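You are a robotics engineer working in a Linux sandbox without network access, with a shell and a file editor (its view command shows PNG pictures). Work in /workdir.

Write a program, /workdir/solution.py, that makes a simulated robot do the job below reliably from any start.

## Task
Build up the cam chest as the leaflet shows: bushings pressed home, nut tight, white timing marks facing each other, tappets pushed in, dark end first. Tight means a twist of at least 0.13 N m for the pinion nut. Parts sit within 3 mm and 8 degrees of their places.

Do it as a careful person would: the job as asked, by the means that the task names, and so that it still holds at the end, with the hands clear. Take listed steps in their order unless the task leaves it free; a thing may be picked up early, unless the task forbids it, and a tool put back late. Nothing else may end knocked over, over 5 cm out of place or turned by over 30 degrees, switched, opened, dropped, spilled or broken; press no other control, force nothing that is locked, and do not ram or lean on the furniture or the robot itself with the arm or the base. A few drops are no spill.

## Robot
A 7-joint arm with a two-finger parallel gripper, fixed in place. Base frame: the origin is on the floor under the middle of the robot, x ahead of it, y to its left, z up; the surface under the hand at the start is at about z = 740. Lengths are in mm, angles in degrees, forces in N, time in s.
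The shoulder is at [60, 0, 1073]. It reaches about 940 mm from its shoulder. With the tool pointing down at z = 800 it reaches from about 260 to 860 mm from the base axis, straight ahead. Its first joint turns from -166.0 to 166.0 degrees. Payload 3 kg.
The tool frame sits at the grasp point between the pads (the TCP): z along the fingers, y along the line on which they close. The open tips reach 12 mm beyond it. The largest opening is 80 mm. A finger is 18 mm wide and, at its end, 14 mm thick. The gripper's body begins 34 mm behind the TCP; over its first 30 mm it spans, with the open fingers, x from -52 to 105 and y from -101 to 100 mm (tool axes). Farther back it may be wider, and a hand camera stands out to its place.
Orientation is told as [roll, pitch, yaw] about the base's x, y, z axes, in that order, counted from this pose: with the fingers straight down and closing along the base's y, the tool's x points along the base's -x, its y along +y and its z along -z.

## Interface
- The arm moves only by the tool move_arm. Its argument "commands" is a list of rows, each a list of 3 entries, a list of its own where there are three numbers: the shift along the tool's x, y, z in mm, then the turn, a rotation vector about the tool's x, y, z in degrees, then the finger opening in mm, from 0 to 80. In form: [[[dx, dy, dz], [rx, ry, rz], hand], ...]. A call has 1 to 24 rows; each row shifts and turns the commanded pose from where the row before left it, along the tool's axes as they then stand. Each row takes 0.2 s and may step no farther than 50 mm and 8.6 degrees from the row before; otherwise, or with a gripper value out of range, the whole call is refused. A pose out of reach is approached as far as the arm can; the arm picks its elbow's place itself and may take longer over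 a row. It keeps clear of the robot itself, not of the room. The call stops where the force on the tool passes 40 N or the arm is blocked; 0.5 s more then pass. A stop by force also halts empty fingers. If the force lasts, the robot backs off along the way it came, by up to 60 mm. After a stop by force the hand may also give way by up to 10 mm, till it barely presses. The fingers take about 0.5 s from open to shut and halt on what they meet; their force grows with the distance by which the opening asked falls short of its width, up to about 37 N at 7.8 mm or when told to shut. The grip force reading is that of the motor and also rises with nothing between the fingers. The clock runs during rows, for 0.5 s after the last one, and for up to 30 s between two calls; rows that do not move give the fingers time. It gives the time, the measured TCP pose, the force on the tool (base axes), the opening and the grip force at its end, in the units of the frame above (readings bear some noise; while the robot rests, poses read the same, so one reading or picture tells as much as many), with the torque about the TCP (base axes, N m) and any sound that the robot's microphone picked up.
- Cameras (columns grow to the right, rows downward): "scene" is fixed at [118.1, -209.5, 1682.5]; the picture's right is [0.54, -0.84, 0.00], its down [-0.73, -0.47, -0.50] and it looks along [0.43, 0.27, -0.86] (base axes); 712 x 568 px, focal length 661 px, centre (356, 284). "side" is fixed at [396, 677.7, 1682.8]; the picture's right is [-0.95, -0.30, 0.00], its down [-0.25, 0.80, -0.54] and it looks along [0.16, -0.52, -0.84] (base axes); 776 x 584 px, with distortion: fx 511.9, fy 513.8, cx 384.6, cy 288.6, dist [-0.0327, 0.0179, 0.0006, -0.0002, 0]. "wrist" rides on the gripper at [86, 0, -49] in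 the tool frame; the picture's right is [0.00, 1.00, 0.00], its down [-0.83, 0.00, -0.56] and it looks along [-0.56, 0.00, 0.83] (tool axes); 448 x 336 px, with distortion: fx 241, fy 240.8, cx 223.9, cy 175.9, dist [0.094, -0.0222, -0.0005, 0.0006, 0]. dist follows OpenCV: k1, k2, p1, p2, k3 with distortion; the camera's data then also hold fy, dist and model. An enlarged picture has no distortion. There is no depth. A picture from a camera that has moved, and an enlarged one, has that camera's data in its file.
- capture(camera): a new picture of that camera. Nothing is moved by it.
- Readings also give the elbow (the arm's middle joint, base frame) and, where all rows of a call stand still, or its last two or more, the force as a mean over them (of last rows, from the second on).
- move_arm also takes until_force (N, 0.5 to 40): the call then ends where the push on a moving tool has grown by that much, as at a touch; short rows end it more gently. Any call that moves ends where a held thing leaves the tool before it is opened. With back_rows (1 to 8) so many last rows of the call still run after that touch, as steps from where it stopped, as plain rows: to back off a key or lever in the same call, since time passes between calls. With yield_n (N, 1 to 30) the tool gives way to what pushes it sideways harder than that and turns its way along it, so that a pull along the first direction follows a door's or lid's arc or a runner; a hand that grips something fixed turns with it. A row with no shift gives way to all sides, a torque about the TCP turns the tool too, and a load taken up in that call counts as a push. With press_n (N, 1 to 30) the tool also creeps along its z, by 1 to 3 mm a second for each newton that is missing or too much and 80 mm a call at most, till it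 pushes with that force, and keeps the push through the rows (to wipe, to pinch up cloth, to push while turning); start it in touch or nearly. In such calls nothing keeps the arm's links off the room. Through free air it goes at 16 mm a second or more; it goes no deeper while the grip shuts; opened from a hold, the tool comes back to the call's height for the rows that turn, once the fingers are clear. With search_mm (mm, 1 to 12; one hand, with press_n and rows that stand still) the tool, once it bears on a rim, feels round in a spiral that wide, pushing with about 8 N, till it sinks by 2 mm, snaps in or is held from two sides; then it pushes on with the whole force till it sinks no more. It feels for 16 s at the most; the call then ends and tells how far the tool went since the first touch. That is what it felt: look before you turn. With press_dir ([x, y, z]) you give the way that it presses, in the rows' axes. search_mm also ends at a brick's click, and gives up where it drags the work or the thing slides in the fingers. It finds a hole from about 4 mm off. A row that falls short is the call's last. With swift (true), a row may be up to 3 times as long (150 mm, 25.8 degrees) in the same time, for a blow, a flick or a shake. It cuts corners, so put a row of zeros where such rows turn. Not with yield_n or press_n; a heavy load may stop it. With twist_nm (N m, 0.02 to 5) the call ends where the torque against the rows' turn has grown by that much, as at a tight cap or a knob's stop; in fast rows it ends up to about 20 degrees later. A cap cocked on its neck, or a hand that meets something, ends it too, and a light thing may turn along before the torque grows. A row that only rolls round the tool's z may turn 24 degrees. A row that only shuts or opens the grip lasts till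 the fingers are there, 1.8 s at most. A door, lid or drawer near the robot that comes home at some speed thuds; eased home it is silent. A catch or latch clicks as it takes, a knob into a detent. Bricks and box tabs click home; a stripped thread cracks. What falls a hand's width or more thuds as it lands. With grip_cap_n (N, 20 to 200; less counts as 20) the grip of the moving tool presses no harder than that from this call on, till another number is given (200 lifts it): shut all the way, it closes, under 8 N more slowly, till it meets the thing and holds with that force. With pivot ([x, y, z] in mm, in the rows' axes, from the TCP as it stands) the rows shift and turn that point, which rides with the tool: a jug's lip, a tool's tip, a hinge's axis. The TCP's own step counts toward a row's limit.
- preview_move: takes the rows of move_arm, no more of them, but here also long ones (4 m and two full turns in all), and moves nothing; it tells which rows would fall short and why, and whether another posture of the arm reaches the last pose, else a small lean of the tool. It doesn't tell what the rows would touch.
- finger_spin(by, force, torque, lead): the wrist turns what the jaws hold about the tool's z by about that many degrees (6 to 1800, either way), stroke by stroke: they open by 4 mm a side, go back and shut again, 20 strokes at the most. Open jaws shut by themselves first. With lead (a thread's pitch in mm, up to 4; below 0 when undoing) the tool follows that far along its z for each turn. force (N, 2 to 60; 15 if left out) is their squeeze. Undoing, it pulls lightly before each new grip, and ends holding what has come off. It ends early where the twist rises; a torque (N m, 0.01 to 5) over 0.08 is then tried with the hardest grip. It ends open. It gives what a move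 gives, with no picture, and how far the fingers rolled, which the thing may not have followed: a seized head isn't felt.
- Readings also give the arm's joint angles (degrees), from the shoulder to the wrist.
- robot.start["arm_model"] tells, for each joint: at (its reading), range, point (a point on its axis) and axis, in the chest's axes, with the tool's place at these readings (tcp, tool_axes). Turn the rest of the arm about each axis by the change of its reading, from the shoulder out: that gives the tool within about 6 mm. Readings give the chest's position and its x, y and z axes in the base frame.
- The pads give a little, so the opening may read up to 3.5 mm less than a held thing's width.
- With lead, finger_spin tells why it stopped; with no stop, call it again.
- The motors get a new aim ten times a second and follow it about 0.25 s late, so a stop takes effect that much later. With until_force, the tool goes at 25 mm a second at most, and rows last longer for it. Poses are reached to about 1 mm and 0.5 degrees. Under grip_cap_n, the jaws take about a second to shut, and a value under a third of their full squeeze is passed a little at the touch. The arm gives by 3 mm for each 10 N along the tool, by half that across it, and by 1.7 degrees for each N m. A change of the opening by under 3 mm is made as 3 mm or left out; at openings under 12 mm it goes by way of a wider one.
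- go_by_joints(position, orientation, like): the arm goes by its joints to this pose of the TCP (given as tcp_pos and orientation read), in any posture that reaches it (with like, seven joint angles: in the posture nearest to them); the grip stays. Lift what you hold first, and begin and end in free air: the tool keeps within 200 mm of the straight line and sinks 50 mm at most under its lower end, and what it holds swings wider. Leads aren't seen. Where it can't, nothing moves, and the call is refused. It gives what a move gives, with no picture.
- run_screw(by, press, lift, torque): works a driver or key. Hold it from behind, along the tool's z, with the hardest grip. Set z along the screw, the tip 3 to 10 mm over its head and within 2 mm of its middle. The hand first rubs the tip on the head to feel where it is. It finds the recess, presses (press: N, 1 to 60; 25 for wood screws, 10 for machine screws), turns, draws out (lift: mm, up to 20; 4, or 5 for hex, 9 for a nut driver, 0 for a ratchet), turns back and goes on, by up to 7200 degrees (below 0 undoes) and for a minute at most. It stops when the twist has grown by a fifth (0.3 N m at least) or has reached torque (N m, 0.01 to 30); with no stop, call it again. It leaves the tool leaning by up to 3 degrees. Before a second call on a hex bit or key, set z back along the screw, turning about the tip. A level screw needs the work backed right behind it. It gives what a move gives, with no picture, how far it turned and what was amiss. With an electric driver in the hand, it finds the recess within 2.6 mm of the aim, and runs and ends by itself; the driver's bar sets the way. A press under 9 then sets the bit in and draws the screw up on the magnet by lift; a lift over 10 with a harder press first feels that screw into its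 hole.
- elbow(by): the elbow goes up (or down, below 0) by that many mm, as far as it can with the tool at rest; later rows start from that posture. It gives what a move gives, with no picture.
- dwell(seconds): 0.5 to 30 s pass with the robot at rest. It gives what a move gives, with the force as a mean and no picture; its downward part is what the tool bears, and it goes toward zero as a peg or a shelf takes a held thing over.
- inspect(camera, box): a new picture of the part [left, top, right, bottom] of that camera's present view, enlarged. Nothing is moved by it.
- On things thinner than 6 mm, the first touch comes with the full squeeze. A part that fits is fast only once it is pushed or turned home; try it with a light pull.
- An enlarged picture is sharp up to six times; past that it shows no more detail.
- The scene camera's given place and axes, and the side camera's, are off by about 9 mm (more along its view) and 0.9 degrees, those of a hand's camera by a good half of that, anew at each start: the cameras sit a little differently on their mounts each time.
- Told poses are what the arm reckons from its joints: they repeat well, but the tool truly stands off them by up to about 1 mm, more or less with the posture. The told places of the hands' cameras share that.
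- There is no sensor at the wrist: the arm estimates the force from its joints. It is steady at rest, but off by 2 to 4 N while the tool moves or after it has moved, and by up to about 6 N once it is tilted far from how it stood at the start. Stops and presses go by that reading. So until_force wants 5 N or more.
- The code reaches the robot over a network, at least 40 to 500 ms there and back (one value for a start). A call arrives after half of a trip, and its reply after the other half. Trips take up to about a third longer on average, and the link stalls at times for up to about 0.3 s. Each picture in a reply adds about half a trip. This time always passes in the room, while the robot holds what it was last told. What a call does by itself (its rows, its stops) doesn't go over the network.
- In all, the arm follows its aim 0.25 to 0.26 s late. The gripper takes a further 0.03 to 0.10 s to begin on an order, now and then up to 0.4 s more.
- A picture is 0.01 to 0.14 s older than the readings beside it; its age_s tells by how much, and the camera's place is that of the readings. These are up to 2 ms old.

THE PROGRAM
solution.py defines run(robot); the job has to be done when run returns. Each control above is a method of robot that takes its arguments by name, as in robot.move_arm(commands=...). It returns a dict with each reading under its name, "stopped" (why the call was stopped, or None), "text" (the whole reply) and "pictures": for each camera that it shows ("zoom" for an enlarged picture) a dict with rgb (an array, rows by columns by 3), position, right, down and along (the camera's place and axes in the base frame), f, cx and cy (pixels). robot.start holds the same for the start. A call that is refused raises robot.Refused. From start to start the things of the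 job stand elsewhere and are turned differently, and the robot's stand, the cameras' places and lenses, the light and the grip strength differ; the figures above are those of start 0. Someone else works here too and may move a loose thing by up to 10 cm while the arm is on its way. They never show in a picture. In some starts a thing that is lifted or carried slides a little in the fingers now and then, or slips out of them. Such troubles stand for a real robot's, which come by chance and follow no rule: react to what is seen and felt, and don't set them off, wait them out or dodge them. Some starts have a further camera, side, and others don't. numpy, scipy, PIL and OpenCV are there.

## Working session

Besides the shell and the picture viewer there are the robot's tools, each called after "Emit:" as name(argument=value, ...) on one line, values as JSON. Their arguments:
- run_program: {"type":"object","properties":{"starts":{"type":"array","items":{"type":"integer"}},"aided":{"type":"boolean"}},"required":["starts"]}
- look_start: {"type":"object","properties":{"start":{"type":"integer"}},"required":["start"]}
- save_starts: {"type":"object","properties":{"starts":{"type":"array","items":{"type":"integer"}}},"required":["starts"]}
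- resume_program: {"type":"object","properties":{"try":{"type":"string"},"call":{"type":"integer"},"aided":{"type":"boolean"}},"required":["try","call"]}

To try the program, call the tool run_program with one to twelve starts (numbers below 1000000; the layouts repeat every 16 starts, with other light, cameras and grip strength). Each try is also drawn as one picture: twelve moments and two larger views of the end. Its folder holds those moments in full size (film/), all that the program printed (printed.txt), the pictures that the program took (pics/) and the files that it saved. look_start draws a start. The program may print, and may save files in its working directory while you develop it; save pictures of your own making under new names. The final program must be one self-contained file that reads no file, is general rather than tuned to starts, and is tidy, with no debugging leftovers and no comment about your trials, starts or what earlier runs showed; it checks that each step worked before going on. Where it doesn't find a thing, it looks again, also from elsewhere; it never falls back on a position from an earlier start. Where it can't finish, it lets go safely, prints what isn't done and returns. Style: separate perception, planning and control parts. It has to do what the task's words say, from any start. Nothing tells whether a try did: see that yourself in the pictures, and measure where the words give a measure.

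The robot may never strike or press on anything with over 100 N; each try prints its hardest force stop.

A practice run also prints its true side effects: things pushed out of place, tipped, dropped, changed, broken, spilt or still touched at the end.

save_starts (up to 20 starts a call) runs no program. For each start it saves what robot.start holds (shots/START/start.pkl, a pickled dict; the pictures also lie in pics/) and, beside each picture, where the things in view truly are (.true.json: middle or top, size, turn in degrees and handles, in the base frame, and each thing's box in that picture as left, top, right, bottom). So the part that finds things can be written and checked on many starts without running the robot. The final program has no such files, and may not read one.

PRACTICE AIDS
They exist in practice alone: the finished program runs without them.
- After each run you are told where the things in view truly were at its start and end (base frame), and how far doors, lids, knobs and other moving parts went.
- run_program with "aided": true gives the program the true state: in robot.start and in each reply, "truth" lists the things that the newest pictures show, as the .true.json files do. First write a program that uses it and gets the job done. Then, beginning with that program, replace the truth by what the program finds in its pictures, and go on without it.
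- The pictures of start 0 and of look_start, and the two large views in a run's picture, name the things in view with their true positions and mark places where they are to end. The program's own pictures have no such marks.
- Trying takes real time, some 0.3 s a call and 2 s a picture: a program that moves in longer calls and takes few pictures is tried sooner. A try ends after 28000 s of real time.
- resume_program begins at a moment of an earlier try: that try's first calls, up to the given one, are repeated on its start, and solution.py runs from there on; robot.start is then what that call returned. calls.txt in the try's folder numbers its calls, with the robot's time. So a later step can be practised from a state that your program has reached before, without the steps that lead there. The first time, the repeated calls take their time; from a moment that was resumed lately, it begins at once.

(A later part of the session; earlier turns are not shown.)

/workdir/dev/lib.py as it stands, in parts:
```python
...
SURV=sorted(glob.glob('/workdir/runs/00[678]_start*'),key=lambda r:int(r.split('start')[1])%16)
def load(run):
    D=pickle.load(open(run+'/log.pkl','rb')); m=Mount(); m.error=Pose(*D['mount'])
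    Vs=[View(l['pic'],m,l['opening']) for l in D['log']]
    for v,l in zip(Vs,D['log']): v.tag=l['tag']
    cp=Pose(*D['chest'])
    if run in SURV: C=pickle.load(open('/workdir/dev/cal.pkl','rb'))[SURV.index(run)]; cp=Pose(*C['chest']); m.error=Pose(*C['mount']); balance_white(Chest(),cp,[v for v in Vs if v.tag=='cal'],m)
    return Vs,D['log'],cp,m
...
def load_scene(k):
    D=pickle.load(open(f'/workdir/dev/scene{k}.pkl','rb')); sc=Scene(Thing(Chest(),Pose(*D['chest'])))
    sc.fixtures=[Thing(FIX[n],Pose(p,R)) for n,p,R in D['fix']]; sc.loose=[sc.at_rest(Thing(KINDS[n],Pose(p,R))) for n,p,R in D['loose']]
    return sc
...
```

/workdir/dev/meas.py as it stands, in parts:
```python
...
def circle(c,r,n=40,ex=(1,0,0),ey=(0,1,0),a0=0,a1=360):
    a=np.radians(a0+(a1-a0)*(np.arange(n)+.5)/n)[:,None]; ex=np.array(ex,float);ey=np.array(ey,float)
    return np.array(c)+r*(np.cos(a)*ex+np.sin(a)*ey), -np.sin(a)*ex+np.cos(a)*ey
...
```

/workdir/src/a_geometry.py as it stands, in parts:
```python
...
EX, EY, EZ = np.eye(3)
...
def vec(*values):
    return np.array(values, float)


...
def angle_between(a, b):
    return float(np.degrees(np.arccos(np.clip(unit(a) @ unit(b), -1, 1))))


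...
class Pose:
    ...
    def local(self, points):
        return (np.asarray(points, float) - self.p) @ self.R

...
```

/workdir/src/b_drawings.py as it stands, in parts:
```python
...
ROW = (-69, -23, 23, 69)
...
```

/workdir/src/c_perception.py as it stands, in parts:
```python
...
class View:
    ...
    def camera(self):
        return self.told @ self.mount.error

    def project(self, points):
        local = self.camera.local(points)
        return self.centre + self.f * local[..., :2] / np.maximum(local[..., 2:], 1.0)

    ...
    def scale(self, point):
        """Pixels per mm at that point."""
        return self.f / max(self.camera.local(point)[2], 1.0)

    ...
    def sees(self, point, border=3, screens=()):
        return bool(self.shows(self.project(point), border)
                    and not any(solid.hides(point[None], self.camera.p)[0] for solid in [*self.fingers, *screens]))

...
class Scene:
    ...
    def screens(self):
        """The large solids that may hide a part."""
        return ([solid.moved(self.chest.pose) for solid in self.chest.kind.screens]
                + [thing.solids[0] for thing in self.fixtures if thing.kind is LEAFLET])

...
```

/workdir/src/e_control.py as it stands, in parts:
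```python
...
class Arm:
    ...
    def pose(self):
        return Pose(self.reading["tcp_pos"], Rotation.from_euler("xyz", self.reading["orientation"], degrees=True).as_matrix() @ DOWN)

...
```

```bash
cd /workdir && cat src/e_control.py src/f_job.py; cat dev/dbg.py; cat dev/lib.py; cat dev/t17.py; cat build.sh
```

```text
# ======================================================================================
# Control
# ======================================================================================

class Mishap(Exception):
    """Something didn't go as planned."""


class Lost(Mishap):
    """A part isn't where it should be: it has to be looked for round that place."""

    def __init__(self, message, place):
        super().__init__(message)
        self.place = place


class Arm:
    """The robot's controls, in terms of poses. Each move starts from the measured pose and so makes up for the last one's error."""

    def __init__(self, robot):
        self.robot, self.reading = robot, robot.start
        self.lens, self.mount = robot.start["pictures"]["wrist"], Mount()
        self.asked_opening = 80.0

    @property
    def pose(self):
        return Pose(self.reading["tcp_pos"], Rotation.from_euler("xyz", self.reading["orientation"], degrees=True).as_matrix() @ DOWN)

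    @property
    def joints(self):
        return np.array(self.reading["joint angles"], float)

    @property
    def opening(self):
        return self.reading["opening"]

    def call(self, control, **arguments):
        """Works a control. False if the call was stopped."""
        try:
            self.reading = getattr(self.robot, control)(**arguments)
        except self.robot.Refused as refusal:
            raise Mishap(f"the robot refused a move: {refusal}") from None
        return not self.reading["stopped"]

    def follow(self, poses, **guards):
        rows = [[a.local(b.p).tolist(), turn_of(a.R.T @ b.R).tolist(), self.asked_opening]
                for a, b in itertools.pairwise([self.pose, *poses])]
        return all(self.call("move_arm", commands=rows[i:i + 24], **guards) for i in range(0, len(rows), 24))

    def line(self, goal, step=30, **guards):
        """Goes straight to a pose, by rows of at most that many mm. False if it was stopped on the way."""
        here = self.pose
        count = int(max(norm(goal.p - here.p) / step, norm(turn_of(here.R.T @ goal.R)) / 6)) + 1
        return self.follow([here.towards(goal, (i + 1) / count) for i in range(count)], **guards)

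    def feel(self, goal, step=3, force=7):
        """Goes slowly to a pose. False if it touched something first."""
        return self.line(goal, step, until_force=force)

    def jump(self, pose, joints):
        orientation = Rotation.from_matrix(pose.R @ DOWN).as_euler("xyz", degrees=True)
        return self.call("go_by_joints", position=pose.p.tolist(), orientation=orientation.tolist(), like=joints.tolist())

    def set_opening(self, opening):
        if opening != self.asked_opening:
            self.asked_opening = float(opening)
            self.follow([self.pose])

    def zoom(self, pixel, factor):
        """An enlarged picture round that pixel of the hand camera."""
        size = vec(*self.lens["rgb"].shape[1::-1])
        half = size / 2 / factor
        middle = np.clip(pixel, half, size - half)
        reply = self.robot.inspect(camera="wrist", box=np.r_[middle - half, middle + half].tolist())
        return View(reply["pictures"]["zoom"], self.mount, self.opening)

    def view(self, point, width):
        """A picture that shows about so many mm round a point."""
        local = (self.pose @ TOLD_CAMERA @ self.mount.error).local(point)
        flat = cv2.projectPoints(local[None], np.zeros(3), np.zeros(3), np.eye(3), self.lens.get("dist"))[0].ravel()
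        factor = self.lens["rgb"].shape[1] / self.lens["f"] * local[2] / width
        return self.zoom(vec(self.lens["cx"], self.lens["cy"]) + self.lens["f"] * flat, np.clip(factor, 1.15, 6))

    def quarters(self):
        """The hand camera's whole view, in four enlarged pictures."""
        rows, columns = self.lens["rgb"].shape[:2]
        return [self.zoom(corner, 1.85) for corner in itertools.product((0, columns), (0, rows))]


class Worker:
    """Moves the arm about the scene."""

    def __init__(self, arm, planner):
        self.arm, self.planner, self.scene = arm, planner, planner.scene

    def travel(self, goal, load=()):
        """Goes through free air to a pose, with the elbow up."""
        route = self.planner.route(self.arm.joints, goal, round(self.arm.opening), load)
        if route is None:
            raise Mishap("no clear way to the next pose")
        if not all(self.arm.jump(pose, joints) for pose, joints in route):
            raise Mishap(f"stopped on the way: {self.arm.reading['stopped']}")

    def reaches(self, goal):
        try:
            self.travel(goal)
        except Mishap:
            return False
        return True


class Scout(Worker):
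    """Carries the camera round the bench and keeps the scene up to date."""

    def find_chest(self):
        for station in self.planner.lookouts():
            if self.reaches(station):
                view = self.arm.zoom((0, 0), 1)
                if pose := spot_chest(self.scene.chest.kind, view, self.scene.bench):
                    return pose
        raise Mishap("the cam chest can't be seen")

    def measure_chest(self):
        """Finds the chest's exact pose and the camera's mount. Gives the views that it took for this."""
        chest, mount = self.scene.chest, self.arm.mount
        chest.pose = self.find_chest()
        views, sightings = [], []
        for station in self.planner.chest_stations():
            if self.reaches(station):
                wide = self.arm.view(chest.pose @ vec(10, 0, 60), 500)
                sightings.append((wide, spot_chest(chest.kind, wide, self.scene.bench)))
                views += [self.arm.view(chest.pose @ vec(10, y, 60), 210) for y in (-60, 60)]
        rough = calibrate_roughly(chest.kind, chest.pose, [sighting for sighting in sightings if sighting[1]], mount)
        chest.pose, support = calibrate(chest.kind, rough, views, mount)
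        if support < 0.5:
            raise Mishap("the cam chest can't be measured")
        balance_white(chest.kind, chest.pose, views, mount)
        return views

    def sweep_bench(self):
        return [view for station in self.planner.survey_stations() if self.reaches(station) for view in self.arm.quarters()]

    def survey(self):
        chest = self.scene.chest
        close, views = self.measure_chest(), self.sweep_bench()
        chest.pose, _ = calibrate(chest.kind, chest.pose, close + views, self.arm.mount)
        self.scene.find_fixtures(views)
        self.take_stock(views)

    def look_round(self, place, wide=False):
        """Views of a place from three sides."""
        stations = (station for station in self.planner.stations_round(place, 280 if wide else 220) if self.reaches(station))
        return [view for _ in itertools.islice(stations, 3) for view in (self.arm.quarters() if wide else [self.arm.view(place, 170)])]

    def take_stock(self, views):
        """Looks for the missing parts in the views, and from close by where these leave a doubt."""
        visited = []
        for part in Finder(self.scene, views).take_stock():
            if self.scene.missing(part.kind) and len(visited) < 5 and all(norm(part.middle - place) > 30 for place in visited):
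                visited.append(part.middle)
                Finder(self.scene, self.look_round(part.middle)).take_stock()

    def search(self, kind, place=None):
        """Looks for a missing part: round a place first, then all over the bench."""
        missing = self.scene.missing(kind)
        for wide in (False, True):
            if place is not None and self.scene.missing(kind) == missing:
                self.take_stock(self.look_round(place, wide))
        if self.scene.missing(kind) == missing:
            self.take_stock(self.sweep_bench())


class Fitter(Worker):
    """Handles the parts. `held` is the part in the fingers, with its pose in the tool's frame."""

    held = None

    def close_up(self, part):
        return self.arm.view(part.middle, 45 + 1.7 * max(part.kind.length, 2 * part.kind.radius))

    def carry(self, goal):
        self.travel(goal, [solid.skin(10) for solid in self.held.solids])

    def rise(self):
        self.arm.line(self.planner.hover(self.arm.pose))

    def pick(self, move):
        """Takes a part, after a last look at it from above and from close by."""
        arm, part, grip = self.arm, move.part, GRIPS[move.part.kind]
        tool = part.pose @ move.hold.inverse()
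        self.travel(self.planner.hover(tool))
        arm.set_opening(grip.opening)
        views = []
        for pose in (None, tool.raised(28)):
            if pose:
                arm.line(pose)
            views.append(self.close_up(part))
            if not self.scene.still_there(part, views[-1]):
                self.scene.loose.remove(part)
                raise Lost(f"the {part.kind.name} isn't where it was", part.middle)
        seen = self.scene.refit(part, views)
        tool = tool.shifted(seen.pose @ (grip.height * EZ) - part.pose @ (grip.height * EZ))
        part.pose = seen.pose
        arm.feel(tool.raised(6), 5)
        arm.feel(tool)
        if norm(arm.pose.p - tool.p) > 2.5:
            raise Mishap(f"the fingers met something on the way to the {part.kind.name}")
        arm.set_opening(0)
        self.scene.loose.remove(part)
        if abs(arm.opening - grip.width) > 3.5:
            raise Lost(f"the fingers shut to {arm.opening} mm on the {part.kind.name}", part.middle)
        self.held = Thing(part.kind, grip.clamped(arm.pose.inverse() @ part.pose))
        arm.line(arm.pose.raised(22), 8)
        self.rise()
        self.check_hold()

    def check_hold(self):
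        """Sees how the part sits in the fingers now."""
        arm, kind = self.arm, self.held.kind
        part = Thing(kind, arm.pose @ self.held.pose)
        if arm.opening < GRIPS[kind].width - 5:
            self.held = None
            raise Lost(f"the {kind.name} slipped out of the fingers", vec(*part.middle[:2], self.scene.bench + 10))
        seen = sight_in_hand(part, self.close_up(part), Pose(part.pose @ (GRIPS[kind].height * EZ), arm.pose.R))
        if seen.support > Finder.PRESENT:
            self.held = Thing(kind, arm.pose.inverse() @ seen.pose)

    def release(self):
        self.arm.set_opening(GRIPS[self.held.kind].opening)
        self.held = None
        self.arm.line(self.arm.pose.raised(22), 8)

    def put_down(self, move):
        """Sets the held part on the bench."""
        self.carry(self.planner.hover(move.target @ self.held.pose.inverse()))
        self.check_hold()
        tool = move.target @ self.held.pose.inverse()
        self.arm.line(tool.raised(10))
        self.arm.feel(tool, 2)
        self.release()
        self.rise()

    def offer(self, step):
        """Brings the held part to the mouth of its place. Gives the tool's pose with the part at its goal."""
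        arm, back = self.arm, (step.stroke - step.short + 3) * step.home.axis
        target = self.planner.best_target(step.kind, self.held.pose, [goal.raised(1.5) for goal in step.goals], Obstacles(self.scene.solids()))
        if target is None:
            raise Mishap(f"the {step.kind.name} sits badly in the fingers")
        target = target.raised(-1.5)
        self.carry(self.planner.hover(target.shifted(back) @ self.held.pose.inverse()))
        self.check_hold()
        tool = target @ self.held.pose.inverse()
        arm.line(tool.shifted(back).raised(12))
        arm.line(tool.shifted(back).raised(4), 5)
        arm.line(tool.shifted(back), 5)
        return tool

    def slide_in(self, step):
        tool = self.offer(step)
        self.arm.feel(tool, 2.5, 8)
        left = (self.arm.pose.p - tool.p) @ step.home.axis
        print("left", left)
        self.close_up(Thing(step.kind, self.arm.pose @ self.held.pose))
        self.release()

    def press_bushing(self, step):
        arm = self.arm
        top = Pose(step.home @ ((BUSHING.length + FINGER_TIP) * EZ), arm.pose.R)
        arm.set_opening(12)
        arm.line(top.raised(2), 8)
        arm.feel(top.raised(-22), 1, 30)
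        print("pressed", arm.pose.p - top.p)

    def screw_nut(self, step):
        arm = self.arm
        tool = self.offer(step)
        arm.feel(tool, 1, 6)
        print("left", arm.pose.p - tool.p)
        self.close_up(Thing(step.kind, self.arm.pose @ self.held.pose))
        for _ in range(4):
            arm.call("finger_spin", by=1800, torque=0.2, lead=1.25)
            print("left", arm.pose.p - tool.p)
            self.close_up(Thing(step.kind, step.home))
            if arm.reading["stopped"] or "twist" in arm.reading["text"]:
                break
        self.release()

    def push_tappet(self, step):
        arm = self.arm
        end = Pose(step.home @ ((TAPPET.length + 9) * EZ), arm.pose.R).raised(7)
        start = end.shifted((step.short + 14) * step.home.axis)
        arm.line(start.raised(22))
        arm.set_opening(0)
        arm.feel(start, 5)
        arm.feel(end.shifted(-6 * step.home.axis), 1.2, 7)
        print("pushed", step.home.local(arm.pose.p) - step.home.local(end.p))
        arm.line(arm.pose.shifted(6 * step.home.axis))

    def fit(self, step):
        if step.kind is NUT:
            self.screw_nut(step)
        else:
            self.slide_in(step)
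        if step.kind is BUSHING:
            self.press_bushing(step)
        if step.kind is TAPPET:
            self.push_tappet(step)
        self.rise()
        self.arm.set_opening(60)
        home = Thing(step.kind, step.home)
        seen = self.scene.refit(home, [self.close_up(home)])
        print("SEEN", step.name, step.home.local(seen.pose.p), turn_of(step.home.R.T @ seen.pose.R), seen.support)
        self.scene.fitted.append(home)


# ======================================================================================
# The job
# ======================================================================================

BENCH_GUESS = 740.0


def do_step(step, scout, fitter):
    scene, planner = scout.scene, scout.planner
    for _ in range(6):
        if not any(part.kind is step.kind for part in scene.loose):
            scout.search(step.kind)
        parts = sorted((part for part in scene.loose if part.kind is step.kind), key=lambda part: norm(part.middle))
        move = next(filter(None, (planner.plan(part, step.goals) for part in parts)), None)
        if move is None:
            raise Mishap(f"no {step.kind.name} can be {'reached' if parts else 'found'}")
        try:
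            fitter.pick(move)
            if move.final:
                return fitter.fit(step)
            fitter.put_down(move)
            scout.search(move.part.kind, move.target @ move.part.kind.middle)
        except Lost as lost:
            print(lost)
            fitter.arm.set_opening(GRIPS[move.part.kind].opening)
            fitter.rise()
            scout.search(move.part.kind, lost.place)
    raise Mishap("too many tries")


def run(robot):
    arm, kinematics = Arm(robot), Kinematics(robot.start)
    planner = Planner(kinematics, Scene(guess_chest(robot.start["pictures"]["scene"], BENCH_GUESS)))
    scout, fitter = Scout(arm, planner), Fitter(arm, planner)
    scout.survey()
    for step in leaflet_steps(planner.scene.chest.pose):
        do_step(step, scout, fitter)


# ---- dev wrapper ----
import sys, pickle, time, traceback, os
np.set_printoptions(suppress=True, precision=2, linewidth=170)
_LOG=[]; _N=[0,0]; _S={}
def _wrap(cls,name,fn):
    old=getattr(cls,name); setattr(cls,name,lambda *a,**k: fn(old,*a,**k))
def _call(old,s,control,**k):
    ok=old(s,control,**k); r=s.reading; _N[0]+=1
    extra={a:b for a,b in k.items() if a not in('commands','position','orientation','like')}
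    txt=r['text'].split('clock')[0].strip()
    who='/'.join(f.name for f in traceback.extract_stack()[-8:-2] if f.name not in('<lambda>','<genexpr>','follow','line','run','do_step','_step','<listcomp>','jump') and not f.name.startswith('_'))
    print('    #%d %.0fs'%(_N[0],r['clock']),who,extra or '',s.pose.p,'F',r['contact_force'],'op',r['opening'],r['finger_force'],txt[:330],*[f'{a}={b}' for a,b in r.items() if a not in _S['keys']])
    return ok
_wrap(Arm,'call',_call)
def _zoom(old,s,*a):
    v=old(s,*a); _N[0]+=1; v.n=len(_LOG)
    _LOG.append(dict(jpg=cv2.imencode('.png',v.rgb)[1],told=(v.told.p,v.told.R),f=v.f,centre=v.centre,p=s.pose.p,R=s.pose.R,opening=s.opening,call=_N[0])); return v
_wrap(Arm,'zoom',_zoom)
def _ov(tag,v,things):
    im=cv2.resize(v.rgb,None,fx=1.5,fy=1.5,interpolation=cv2.INTER_CUBIC)
    for t,col in zip(things,((0,255,255),(255,0,255))):
        for u,w in ((v.trace(t.kind,t.pose)[1]+.5)*1.5-.5).round().astype(int): im[w:w+2,u:u+2]=col
    cv2.putText(im,'%d %s %.2f'%(v.n,tag,things[0].support),(5,22),0,.7,(255,255,255),2); os.makedirs('ov',exist_ok=True); cv2.imwrite('ov/%03d_%s.jpg'%(v.n,tag),im[...,::-1])
_EV=[]
def _th(t): return (t.kind.name,t.pose.p,t.pose.R,t.support)
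def _sc(s): return dict(chest=(s.chest.pose.p,s.chest.pose.R),fix=[_th(t) for t in s.fixtures],loose=[_th(t) for t in s.loose],fitted=[_th(t) for t in s.fitted])
def _refit(old,s,part,views):
    r=old(s,part,views); print('  refit',part.kind.name,[v.n for v in views],'d',r.middle-part.middle,turn_of(r.pose.R@part.pose.R.T).round(1),'sup %.2f'%r.support); _ov('refit',views[-1],[r])
    _EV.append(dict(ev='refit',views=[v.n for v in views],part=_th(part),scene=_sc(s))); return r
_wrap(Scene,'refit',_refit)
_sih=sight_in_hand
def sight_in_hand(part,view,pads):
    r=_sih(part,view,pads); c=part.pose.local(pads.p); print('  inhand',part.kind.name,view.n,'d',pads.local(r.pose@c),(turn_of(r.pose.R@part.pose.R.T)@pads.R).round(1),'sup %.2f'%r.support); _ov('hand',view,[r])
    _EV.append(dict(ev='hand',views=[view.n],part=_th(part),pads=(pads.p,pads.R))); return r
def _d(sc,p): return '%s(%d,%d,%d t%d %.2f)'%(p.kind.name[:4],*sc.chest.pose.local(p.middle),angle_between(p.pose.axis,EZ),p.support)
def _stock(old,s):
    _EV.append(dict(ev='stock',views=[v.n for v in s.views],scene=_sc(s.scene)))
    n=len(s.scene.loose); t=time.process_time(); r=old(s); print('  stock',[v.n for v in s.views][:1],len(s.views),'%.0fs'%(time.process_time()-t),*[_d(s.scene,p) for p in s.scene.loose[n:]],'| doubt',*[_d(s.scene,p) for p in r if s.scene.missing(p.kind)][:4]); return r
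_wrap(Finder,'take_stock',_stock)
def _plan(old,s,part,goals):
    t=time.process_time(); m=old(s,part,goals); _S['scene']=s.scene
    print('  plan',_d(s.scene,part),'%.0fs'%(time.process_time()-t),m and (m.part.kind.name,'picktilt %d'%angle_between((m.part.pose@m.hold.inverse()).axis,-EZ),'lean %d'%round(heading(m.hold.axis[[2,0]]*(-1,1))),'final' if m.final else ('stage',s.scene.chest.pose.local(m.target.p).round(),m.tilt))); return m
_wrap(Planner,'plan',_plan)
_do=do_step
def do_step(step,*a):
    print('STEP',step.name,'cpu %.0f'%time.process_time()); return _do(step,*a)
def _init(old,s,robot): old(s,robot); _S['arm']=s
_wrap(Arm,'__init__',_init)
_run=run
def run(robot):
    real=sys.stdout; sys.stdout=open('out.txt','w',buffering=1); _S['keys']=set(robot.start)|{'truth'}; t=time.time()
    try: _run(robot); print('FINISHED')
    except Exception: traceback.print_exc(file=sys.stdout)
    a=_S['arm']; print('real %.0f cpu %.0f clock %.0f'%(time.time()-t,time.process_time(),a.reading['clock']))
    pickle.dump(dict(log=_LOG,ev=_EV,mount=(a.mount.error.p,a.mount.error.R),white=a.mount.white),open('log.pkl','wb')); sys.stdout=real
import glob,pickle,time,json,sys,os
for f in sorted(glob.glob('/workdir/src/[a-z]*.py')): exec(compile(open(f).read(),f,'exec'))
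from mont import mont
np.set_printoptions(suppress=True,precision=2,linewidth=160)
SURV=sorted(glob.glob('/workdir/runs/00[678]_start*'),key=lambda r:int(r.split('start')[1])%16)
def load(run):
    D=pickle.load(open(run+'/log.pkl','rb')); m=Mount(); m.error=Pose(*D['mount'])
    Vs=[View(l['pic'],m,l['opening']) for l in D['log']]
    for v,l in zip(Vs,D['log']): v.tag=l['tag']
    cp=Pose(*D['chest'])
    if run in SURV: C=pickle.load(open('/workdir/dev/cal.pkl','rb'))[SURV.index(run)]; cp=Pose(*C['chest']); m.error=Pose(*C['mount']); balance_white(Chest(),cp,[v for v in Vs if v.tag=='cal'],m)
    return Vs,D['log'],cp,m
def mosaic(Vs,cp,z,res,X=(-330,400),Y=(-560,600)):
    xs=np.arange(X[1],X[0],-res); ys=np.arange(Y[1],Y[0],-res)
    P=cp@np.stack([*np.meshgrid(xs,ys,indexing='ij'),np.full((len(xs),len(ys)),z)],-1)
    out=np.zeros(P.shape,np.uint8); best=np.full(P.shape[:2],1e9)
    for v in Vs:
        uv=v.project(P); d=norm((P-v.camera.p)[...,:2]); l=v.camera.local(P)
        ok=v.shows(uv)&(d<best)&~((l[...,1]/l[...,2]>.3)&(np.abs(l[...,0]/l[...,2])>.27))
        im=cv2.remap(v.rgb,uv.astype(np.float32),None,cv2.INTER_LINEAR); out[ok]=im[ok]; best[ok]=d[ok]
    return out
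def overlay(v,things,k=1,crop=None,col=(0,255,255)):
    im=cv2.resize(v.rgb,None,fx=k,fy=k,interpolation=cv2.INTER_CUBIC)
    for t in things:
        for u,w in ((v.trace(t.kind,t.pose)[1]+.5)*k-.5).round().astype(int): im[w,u]=col
    if crop:
        c=((v.project(things[0].middle)+.5)*k).astype(int); im=cv2.getRectSubPix(im,(crop,crop),(float(c[0])+.5,float(c[1])+.5))
    return im
KINDS={k.name:k for k in [*GEARS.values(),BUSHING,WORM,PINION,NUT,SHIM,TAPPET]}
FIX={f.name:f for f in [LEAFLET,*TRAYS]}
def load_scene(k):
    D=pickle.load(open(f'/workdir/dev/scene{k}.pkl','rb')); sc=Scene(Thing(Chest(),Pose(*D['chest'])))
    sc.fixtures=[Thing(FIX[n],Pose(p,R)) for n,p,R in D['fix']]; sc.loose=[sc.at_rest(Thing(KINDS[n],Pose(p,R))) for n,p,R in D['loose']]
    return sc
def load_run(run):
    D=pickle.load(open(glob.glob(f'/workdir/runs/{run}*')[0]+'/log.pkl','rb')); m=Mount(); m.error=Pose(*D['mount']); m.white=D['white']; Vs=[]
    for i,l in enumerate(D['log']):
        p,R=l['told']; v=View(dict(rgb=cv2.imdecode(l['jpg'],1),position=p,right=R[:,0],down=R[:,1],along=R[:,2],f=l['f'],cx=l['centre'][0]+.5,cy=l['centre'][1]+.5),m,l['opening']); v.n=i; v.tool=Pose(l['p'],l['R']); Vs.append(v)
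    return Vs,D['ev']
def th(t): return Thing({**KINDS,**FIX}[t[0]],Pose(t[1],t[2]),t[3])
def scn(D):
    sc=Scene(Thing(Chest(),Pose(*D['chest']))); sc.fixtures,sc.loose,sc.fitted=([th(t) for t in D[k]] for k in('fix','loose','fitted')); return sc
from lib import *
K=Kinematics(pickle.load(open('/workdir/shots/1/start.pkl','rb')))
def desc(T,cp): return 'tilt%d yaw%d'%(angle_between(T.axis,-EZ),wrap(heading(swing(T.axis,-EZ)@-T.R[:,0])-cp.yaw))
for k in map(int,sys.argv[1:]):
    sc=load_scene(k); P=Planner(K,sc); cp=sc.chest.pose; print('==',k); t00=time.time()
    for st in leaflet_steps(cp):
        parts=[p for p in sc.loose if p.kind is st.kind]
        if parts:
            part=min(parts,key=lambda p:norm(p.middle-cp.p)); log=[]; t=time.time(); s0='%s at %s tilt %d r%d'%(st.name,cp.local(part.middle).round(),angle_between(part.pose.axis,EZ),norm((part.middle-K.shoulder)[:2])); odd=False
            for i in range(4):
                mv=P.plan(part,st.goals)
                if not mv: log.append('FAIL'); odd=True; break
                if norm(mv.part.middle-part.middle)>1: log.append('MOVE '+mv.part.kind.name); odd=True; min(sc.loose,key=lambda p:norm(p.middle-mv.part.middle)).pose=settled(mv.part.kind,mv.target,mv.tilt); continue
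                lean=heading(mv.hold.axis[[2,0]]*(-1,1)); odd|=(not mv.final) or (abs(lean)>1 and st.kind is not TAPPET) or angle_between((part.pose@mv.hold.inverse()).axis,-EZ)>8
                log.append('END'*mv.grip.endwise+'[%s lean%d bite%.1f -> %s %s]'%(desc(part.pose@mv.hold.inverse(),cp),round(lean),12-(mv.hold@(mv.grip.point))[2],desc(mv.target@mv.hold.inverse(),cp),'' if mv.final else '%s t%d'%(cp.local(mv.target.p)[:2].round(),angle_between(mv.target.axis,EZ))))
                if mv.final: break
                tl=mv.tilt; part.pose=settled(st.kind,mv.target,tl)
            if odd and (len(log)>2 or 'FAIL' in log or time.time()-t>8 or st.kind in (TAPPET,SHIM)): print('  ',s0,*log,'%.1fs'%(time.time()-t),flush=True)
            sc.loose.remove(part)
        sc.fitted.append(Thing(st.kind,st.home))
    print('   total',round(time.time()-t00))
#!/bin/bash
# build.sh [dev files...]  -> solution.py
cd /workdir; cat src/[a-f]_*.py "$@" > solution.py; python3 -m py_compile solution.py; rm -rf __pycache__
```

```bash
cd /workdir && ls runs runs/010_start1 | head -60; cat dev/show.py; cat dev/mont.py; tail -60 runs/010_start1/out.txt | cut -c1-260
```

```text
runs:
002_start0
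004_start1
005_start0
006_start4
007_start16
007_start17
007_start2
007_start3
007_start5
007_start6
007_start7
007_start8
008_start10
008_start11
008_start12
008_start13
008_start14
008_start15
008_start9
009_start12
010_start1

runs/010_start1:
calls.txt
film
film.png
log.pkl
out.txt
ov
pics
printed.txt
solution.py
from lib import *
Vs,E=load_run(sys.argv[1]); ids=[int(x) for x in sys.argv[2:]]
mont([Vs[i].rgb for i in ids],min(4,len(ids)),'/tmp/v.png',.9 if len(ids)>3 else 1.2,[str(i) for i in ids])
import sys, glob, pickle
import numpy as np, cv2
from PIL import Image
def mont(ims,cols,out,scale=1.0,labels=None):
    W=max(i.shape[1] for i in ims);H=max(i.shape[0] for i in ims)
    rows=(len(ims)+cols-1)//cols
    M=np.zeros((rows*H,cols*W,3),np.uint8)
    for j,i in enumerate(ims):
        if i.ndim==2: i=np.dstack([i]*3)
        y,x=(j//cols)*H,(j%cols)*W
        M[y:y+i.shape[0],x:x+i.shape[1]]=i
        if labels: cv2.putText(M,str(labels[j]),(x+3,y+int(13/scale)),0,0.42/scale,(0,255,255),max(1,int(round(1/scale))))
    if scale!=1: M=cv2.resize(M,None,fx=scale,fy=scale,interpolation=cv2.INTER_AREA if scale<1 else cv2.INTER_CUBIC)
    Image.fromarray(M).save(out)
if __name__=='__main__':
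    out,cols,scale=sys.argv[1],int(sys.argv[2]),float(sys.argv[3])
    fs=sys.argv[4:]
    mont([np.array(Image.open(f).convert('RGB')) for f in fs],cols,out,scale,[f.split('/')[-1][:-4] for f in fs])
    #617 847s pick/travel  [ 546.1 -337.1  940.2] F [-0.2, 0.5, -0.4] op 34.3 0.1 
  refit shim [307] d [0.4  0.55 0.01] [ 0. -0.  0.] sup 0.04
the shim isn't where it was
    #619 848s rise  [ 546.4 -336.9  940.8] F [0.7, 0.5, -0.8] op 34.3 0.0  joints allow a turn about the tool's z of=[250.0, -90.0]
    #620 849s look_round/reaches/travel  [ 541.6 -391.8  914.8] F [-0.4, -0.1, 0.1] op 34.3 0.1 
    #622 855s look_round/reaches/travel  [ 551.2 -282.8  914.9] F [-0.4, -0.4, -0.1] op 34.3 0.1 
    #624 858s look_round/reaches/travel  [ 492.  -332.8  915.5] F [-0.7, 0.1, -0.4] op 34.3 0.1 
  stock [308] 3 0s | doubt
    #626 862s look_round/reaches/travel  [ 539.5 -425.6  965. ] F [-0.6, -0.1, -0.4] op 34.3 0.1 
    #631 868s look_round/reaches/travel  [ 553.7 -248.9  964.9] F [-0.9, -0.8, 0.6] op 34.3 0.0 
    #636 872s look_round/reaches/travel  [ 458.3 -330.3  965.3] F [-0.5, -0.5, -0.1] op 34.3 0.0 
  stock [311] 12 1s | doubt
    #641 878s search/sweep_bench/reaches/travel  [620.   18.5 995.2] F [-1.7, -2.3, 0.7] op 34.3 0.1 
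    #646 881s search/sweep_bench/reaches/travel  [622.4 175.4 995.2] F [-2.1, -1.6, 1.5] op 34.3 0.1 
    #651 884s search/sweep_bench/reaches/travel  [627.1 314.9 995.1] F [-0.1, -3.3, 0.6] op 34.3 0.1 
    #656 886s search/sweep_bench/reaches/travel  [631.4 448.5 995.6] F [-0.3, -1.9, 0.4] op 34.3 0.0 
    #661 893s search/sweep_bench/reaches/travel  [ 453.   470.6 1001.1] F [1.5, -0.3, -1.3] op 34.3 0.0 
    #666 895s search/sweep_bench/reaches/travel  [ 505.   382.1 1001.3] F [0.9, 0.5, -1.1] op 34.3 0.0 
    #671 897s search/sweep_bench/reaches/travel  [ 507.   203.5 1000.7] F [0.9, 0.5, 0.1] op 34.3 0.2 
    #676 900s search/sweep_bench/reaches/travel  [ 509.    21.6 1001.6] F [0.0, 0.6, -0.4] op 34.3 0.2 
    #681 902s search/sweep_bench/reaches/travel  [ 507.6 -160.4 1001.1] F [0.0, -0.5, -0.3] op 34.3 0.1 
    #686 904s search/sweep_bench/reaches/travel  [ 504.5 -338.8 1000.6] F [1.2, 0.1, 0.1] op 34.3 0.1 
    #691 906s search/sweep_bench/reaches/travel  [ 470.8 -455.9 1001.7] F [1.4, 0.2, 0.0] op 34.3 0.1 
    #696 912s search/sweep_bench/reaches/travel  [ 629.7 -410.7  994.9] F [-1.5, -1.5, -0.2] op 34.3 0.0 
    #701 914s search/sweep_bench/reaches/travel  [ 625.2 -277.4  995.2] F [-1.2, -1.0, 0.6] op 34.3 0.0 
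    #706 916s search/sweep_bench/reaches/travel  [ 621.8 -137.6  994.7] F [-0.4, -1.6, 0.2] op 34.3 0.1 
  stock [323] 56 3s | doubt shim(111,-480,27 t23 0.23)
    #711 927s look_round/reaches/travel  [ 647.3 -428.   925.7] F [-0.1, -0.4, -0.5] op 34.3 0.0 
    #713 930s look_round/reaches/travel  [ 659.6 -503.9  925.5] F [-0.7, 0.1, -0.5] op 34.3 0.1 
    #715 936s look_round/reaches/travel  [ 724.  -416.   925.7] F [-0.8, -0.4, 0.2] op 34.3 0.1 
  stock [379] 3 1s | doubt
    #717 944s search/sweep_bench/reaches/travel  [620.5  18.4 995.4] F [-2.2, -0.9, 0.9] op 34.3 0.1 
    #722 946s search/sweep_bench/reaches/travel  [622.  175.8 995.2] F [-1.3, -1.4, -0.1] op 34.3 0.1 
    #727 948s search/sweep_bench/reaches/travel  [626.  316.1 995. ] F [0.3, -2.6, 0.2] op 34.3 0.0 
    #732 950s search/sweep_bench/reaches/travel  [630.8 449.6 995.4] F [-0.6, -1.9, 0.2] op 34.3 0.1 
    #737 957s search/sweep_bench/reaches/travel  [ 453.1  470.7 1000.7] F [-0.2, -0.1, -1.3] op 34.3 0.1 
    #742 959s search/sweep_bench/reaches/travel  [ 504.5  382.1 1001.1] F [1.1, 1.3, 0.2] op 34.3 0.0 
    #747 961s search/sweep_bench/reaches/travel  [ 506.7  203.6 1001.4] F [0.7, 0.2, -0.6] op 34.3 0.1 
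    #752 964s search/sweep_bench/reaches/travel  [ 508.3   22.  1001.1] F [0.6, 1.0, -0.5] op 34.3 0.0 
    #757 966s search/sweep_bench/reaches/travel  [ 508.3 -159.8 1001. ] F [0.8, 1.3, -0.8] op 34.3 0.0 
    #762 968s search/sweep_bench/reaches/travel  [ 505.3 -339.6 1000.7] F [1.0, 0.2, -0.9] op 34.3 0.1 
    #767 970s search/sweep_bench/reaches/travel  [ 470.8 -455.8 1001.1] F [1.2, 1.1, -0.9] op 34.3 0.0 
    #772 976s search/sweep_bench/reaches/travel  [ 629.7 -411.2  995. ] F [-2.6, -1.6, -0.3] op 34.3 0.1 
    #777 979s search/sweep_bench/reaches/travel  [ 625.3 -278.6  995.4] F [-2.3, -1.7, 0.3] op 34.3 0.0 
    #782 980s search/sweep_bench/reaches/travel  [ 621.2 -138.3  995.1] F [-1.7, -1.2, 1.9] op 34.3 0.1 
  stock [382] 56 3s | doubt
Traceback (most recent call last):
  File "solution.py", line 1721, in run
    try: _run(robot); print('FINISHED')
         ~~~~^^^^^^^
  File "solution.py", line 1667, in run
    do_step(step, scout, fitter)
    ~~~~~~~^^^^^^^^^^^^^^^^^^^^^
  File "solution.py", line 1715, in do_step
    print('STEP',step.name,'cpu %.0f'%time.process_time()); return _do(step,*a)
                                                                   ~~~^^^^^^^^^
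  File "solution.py", line 1646, in do_step
    raise Mishap(f"no {step.kind.name} can be {'reached' if parts else 'found'}")
<run_path>.Mishap: no shim can be found
real 969 cpu 94 clock 980
```

```bash
cd /workdir/dev && cat > v5.py <<'E'
from lib import *
# crops of a fixture in survey views
k=int(sys.argv[1]); name=sys.argv[2]
Vs,L,cp,m=load(SURV[k]); sc=load_scene(k)
f=[t for t in sc.fixtures if t.kind.name==name][0]
out=[]
for y in (ROW[0],ROW[3]):
  c=f.pose@vec(0,y,15)
  vs=sorted([v for v in Vs if v.sees(c,25)],key=lambda v:-v.scale(c))[:6]
  for v in vs:
    s=v.scale(c); im=cv2.getRectSubPix(v.rgb,(int(100*s),int(100*s)),tuple(map(float,v.project(c))))
    out.append(cv2.resize(im,(330,330),interpolation=cv2.INTER_CUBIC))
while len(out)%4: out.append(out[0]*0)
im=np.vstack([np.hstack(out[i:i+4]) for i in range(0,len(out),4)])
cv2.imwrite('/tmp/v.png',im[...,::-1])
E
OMP_NUM_THREADS=1 timeout 100 python3 v5.py 9 "tappet tray"
```

```text
(no output)
```

View /tmp/v.png

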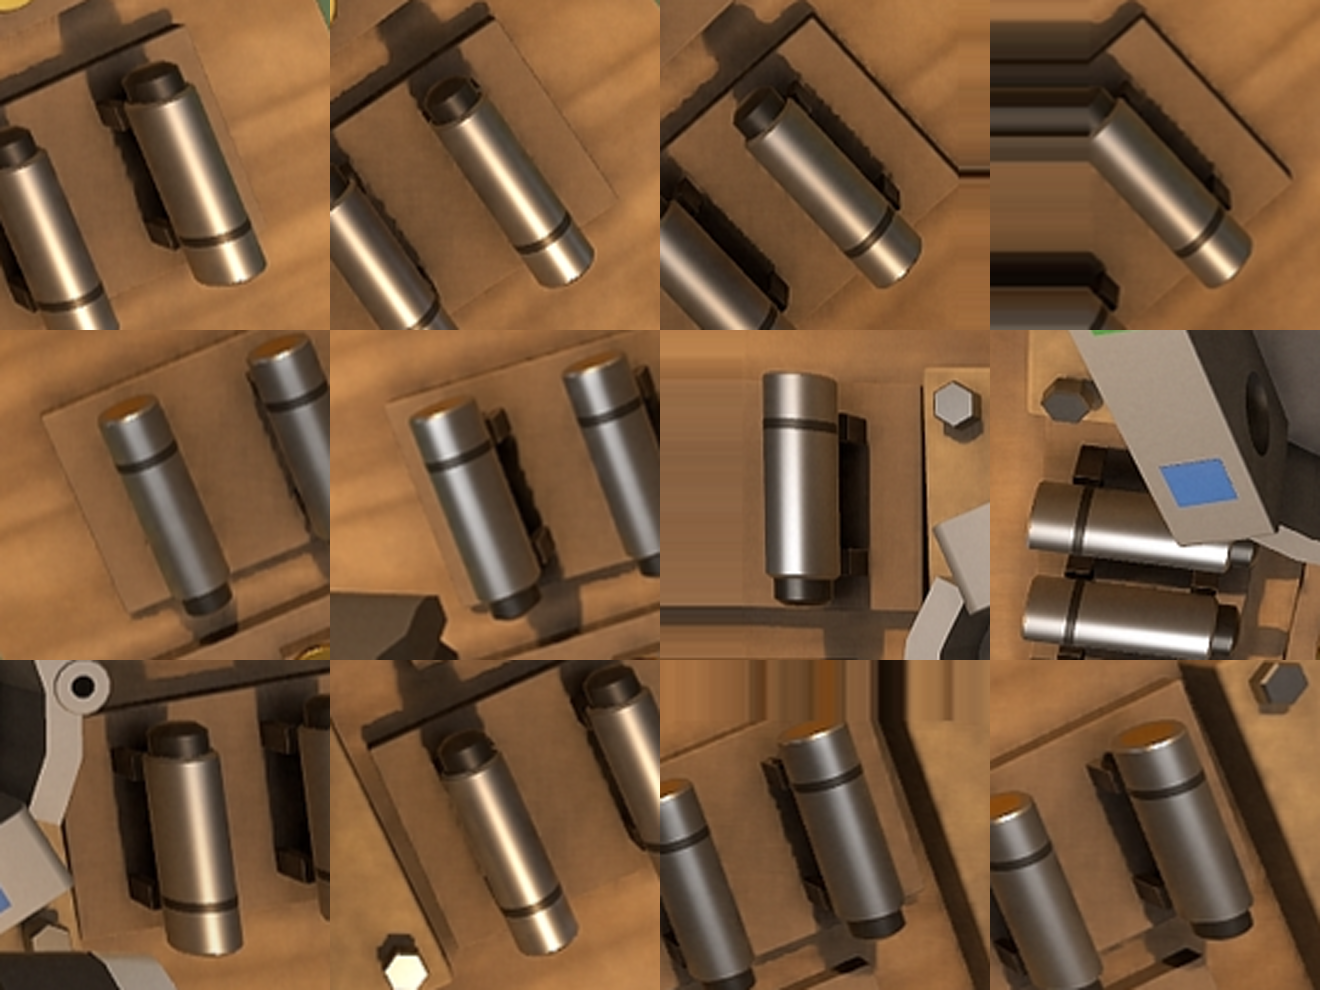

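```bash
cd /workdir/dev && cat > v6.py <<'E'
from lib import *
k=int(sys.argv[1]); name=sys.argv[2]; boxes=eval(sys.argv[3]); W=float(sys.argv[4])
Vs,L,cp,m=load(SURV[k]); sc=load_scene(k)
f=[t for t in sc.fixtures if t.kind.name==name][0]
print([ (p.kind.name,f.pose.local(p.middle).round(1)) for p in sc.loose if p.kind is f.kind.load])
out=[]
for y in (ROW[0],ROW[3]):
  c=f.pose@vec(0,y,15)
  vs=sorted([v for v in Vs if v.sees(c,45,sc.screens())],key=lambda v:-v.scale(c)*np.sin(np.radians(angle_between(v.camera.p-c,EZ))))[:3]
  for v in vs:
    s=v.scale(c); n=int(W*s); pc=v.project(c); im=cv2.getRectSubPix(v.rgb,(n,n),tuple(map(float,pc)))
    im=cv2.resize(im,(480,480),interpolation=cv2.INTER_CUBIC); im=(255*(im/255.)**0.55).astype(np.uint8)
    for lo,hi in boxes:
      C=np.array(list(itertools.product(*zip(lo,hi))),float)+vec(0,y,0)
      U=(v.project(f.pose@C)-pc)*480/n+239.5
      for i,j in itertools.combinations(range(8),2):
        if (C[i]!=C[j]).sum()==1:
          for t in np.linspace(0,1,8): u=U[i]*t+U[j]*(1-t); cv2.circle(im,tuple(u.round().astype(int).tolist()),0,(0,255,255),2)
    out.append(im)
while len(out)%3: out.append(out[0]*0)
im=np.vstack([np.hstack(out[i:i+3]) for i in range(0,len(out),3)])
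cv2.imwrite('/tmp/v.png',im[...,::-1])
E
OMP_NUM_THREADS=1 timeout 100 python3 v6.py 9 "tappet tray" "[((16,-9,8),(24,9,21)),((-24,-9,8),(-16,9,21))]" 85
```

```text
[('tappet', array([  0.1, -69. ,  27.1])), ('tappet', array([  0. , -23.1,  27. ])), ('tappet', array([ 0., 23., 27.])), ('tappet', array([ 0.1, 69.2, 27. ]))]
```

View /tmp/v.png

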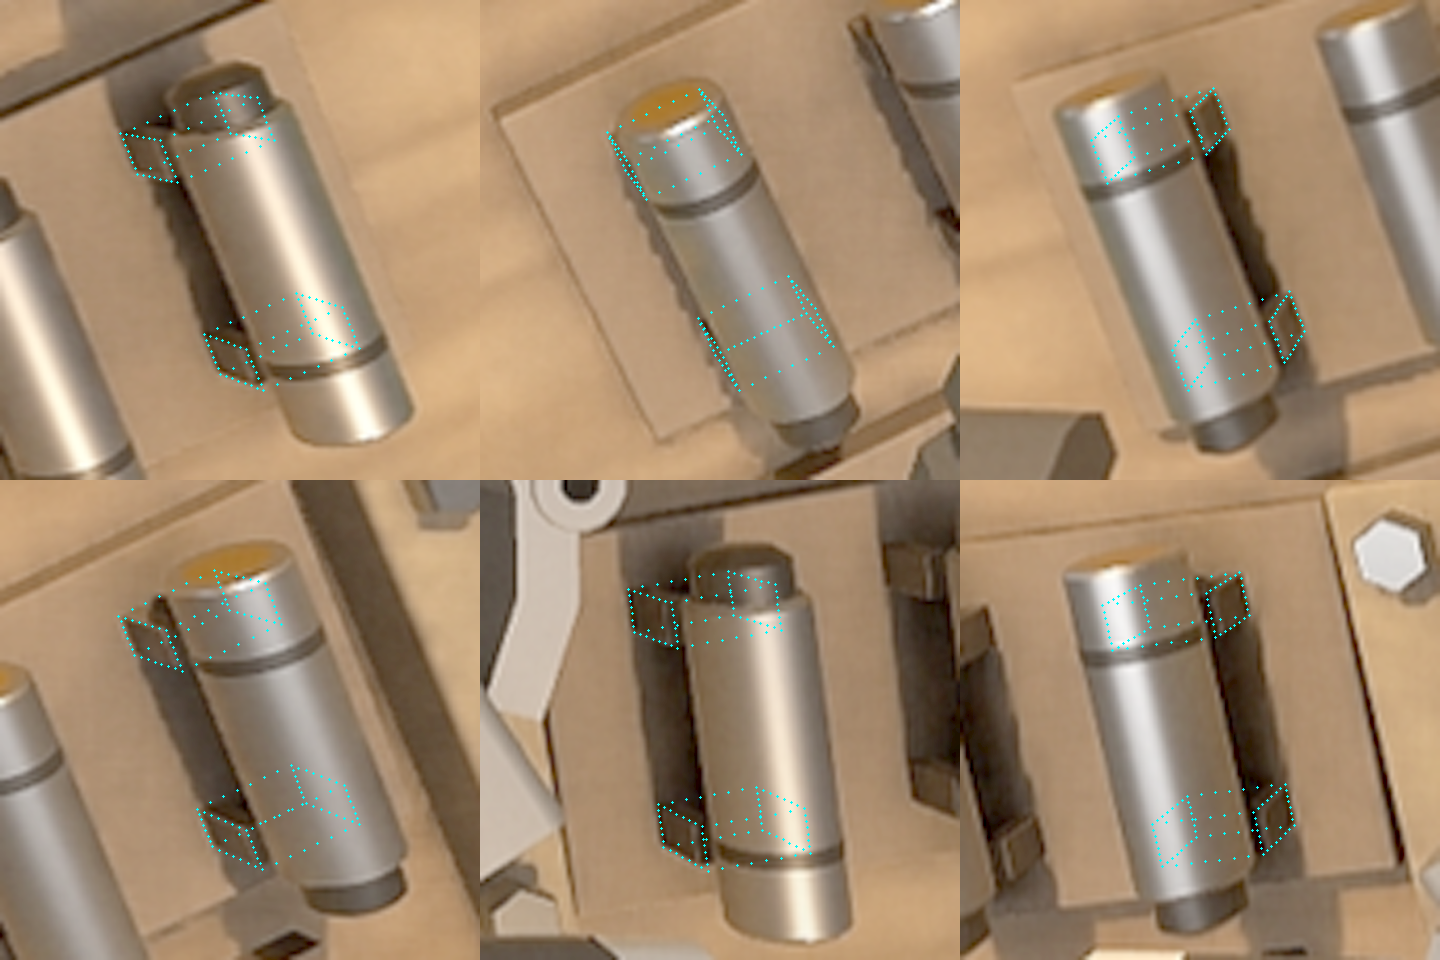

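```bash
cd /workdir/dev; OMP_NUM_THREADS=1 timeout 100 python3 v6.py 9 "shim tray" "[((-13,-9,8),(13,9,16))]" 55
```

```text
[('shim', array([ -0. , -69. ,  17.1])), ('shim', array([ -0.1, -23. ,  17.1])), ('shim', array([-0.1, 23.1, 17.3])), ('shim', array([-0.1, 69.1, 17.4]))]
```

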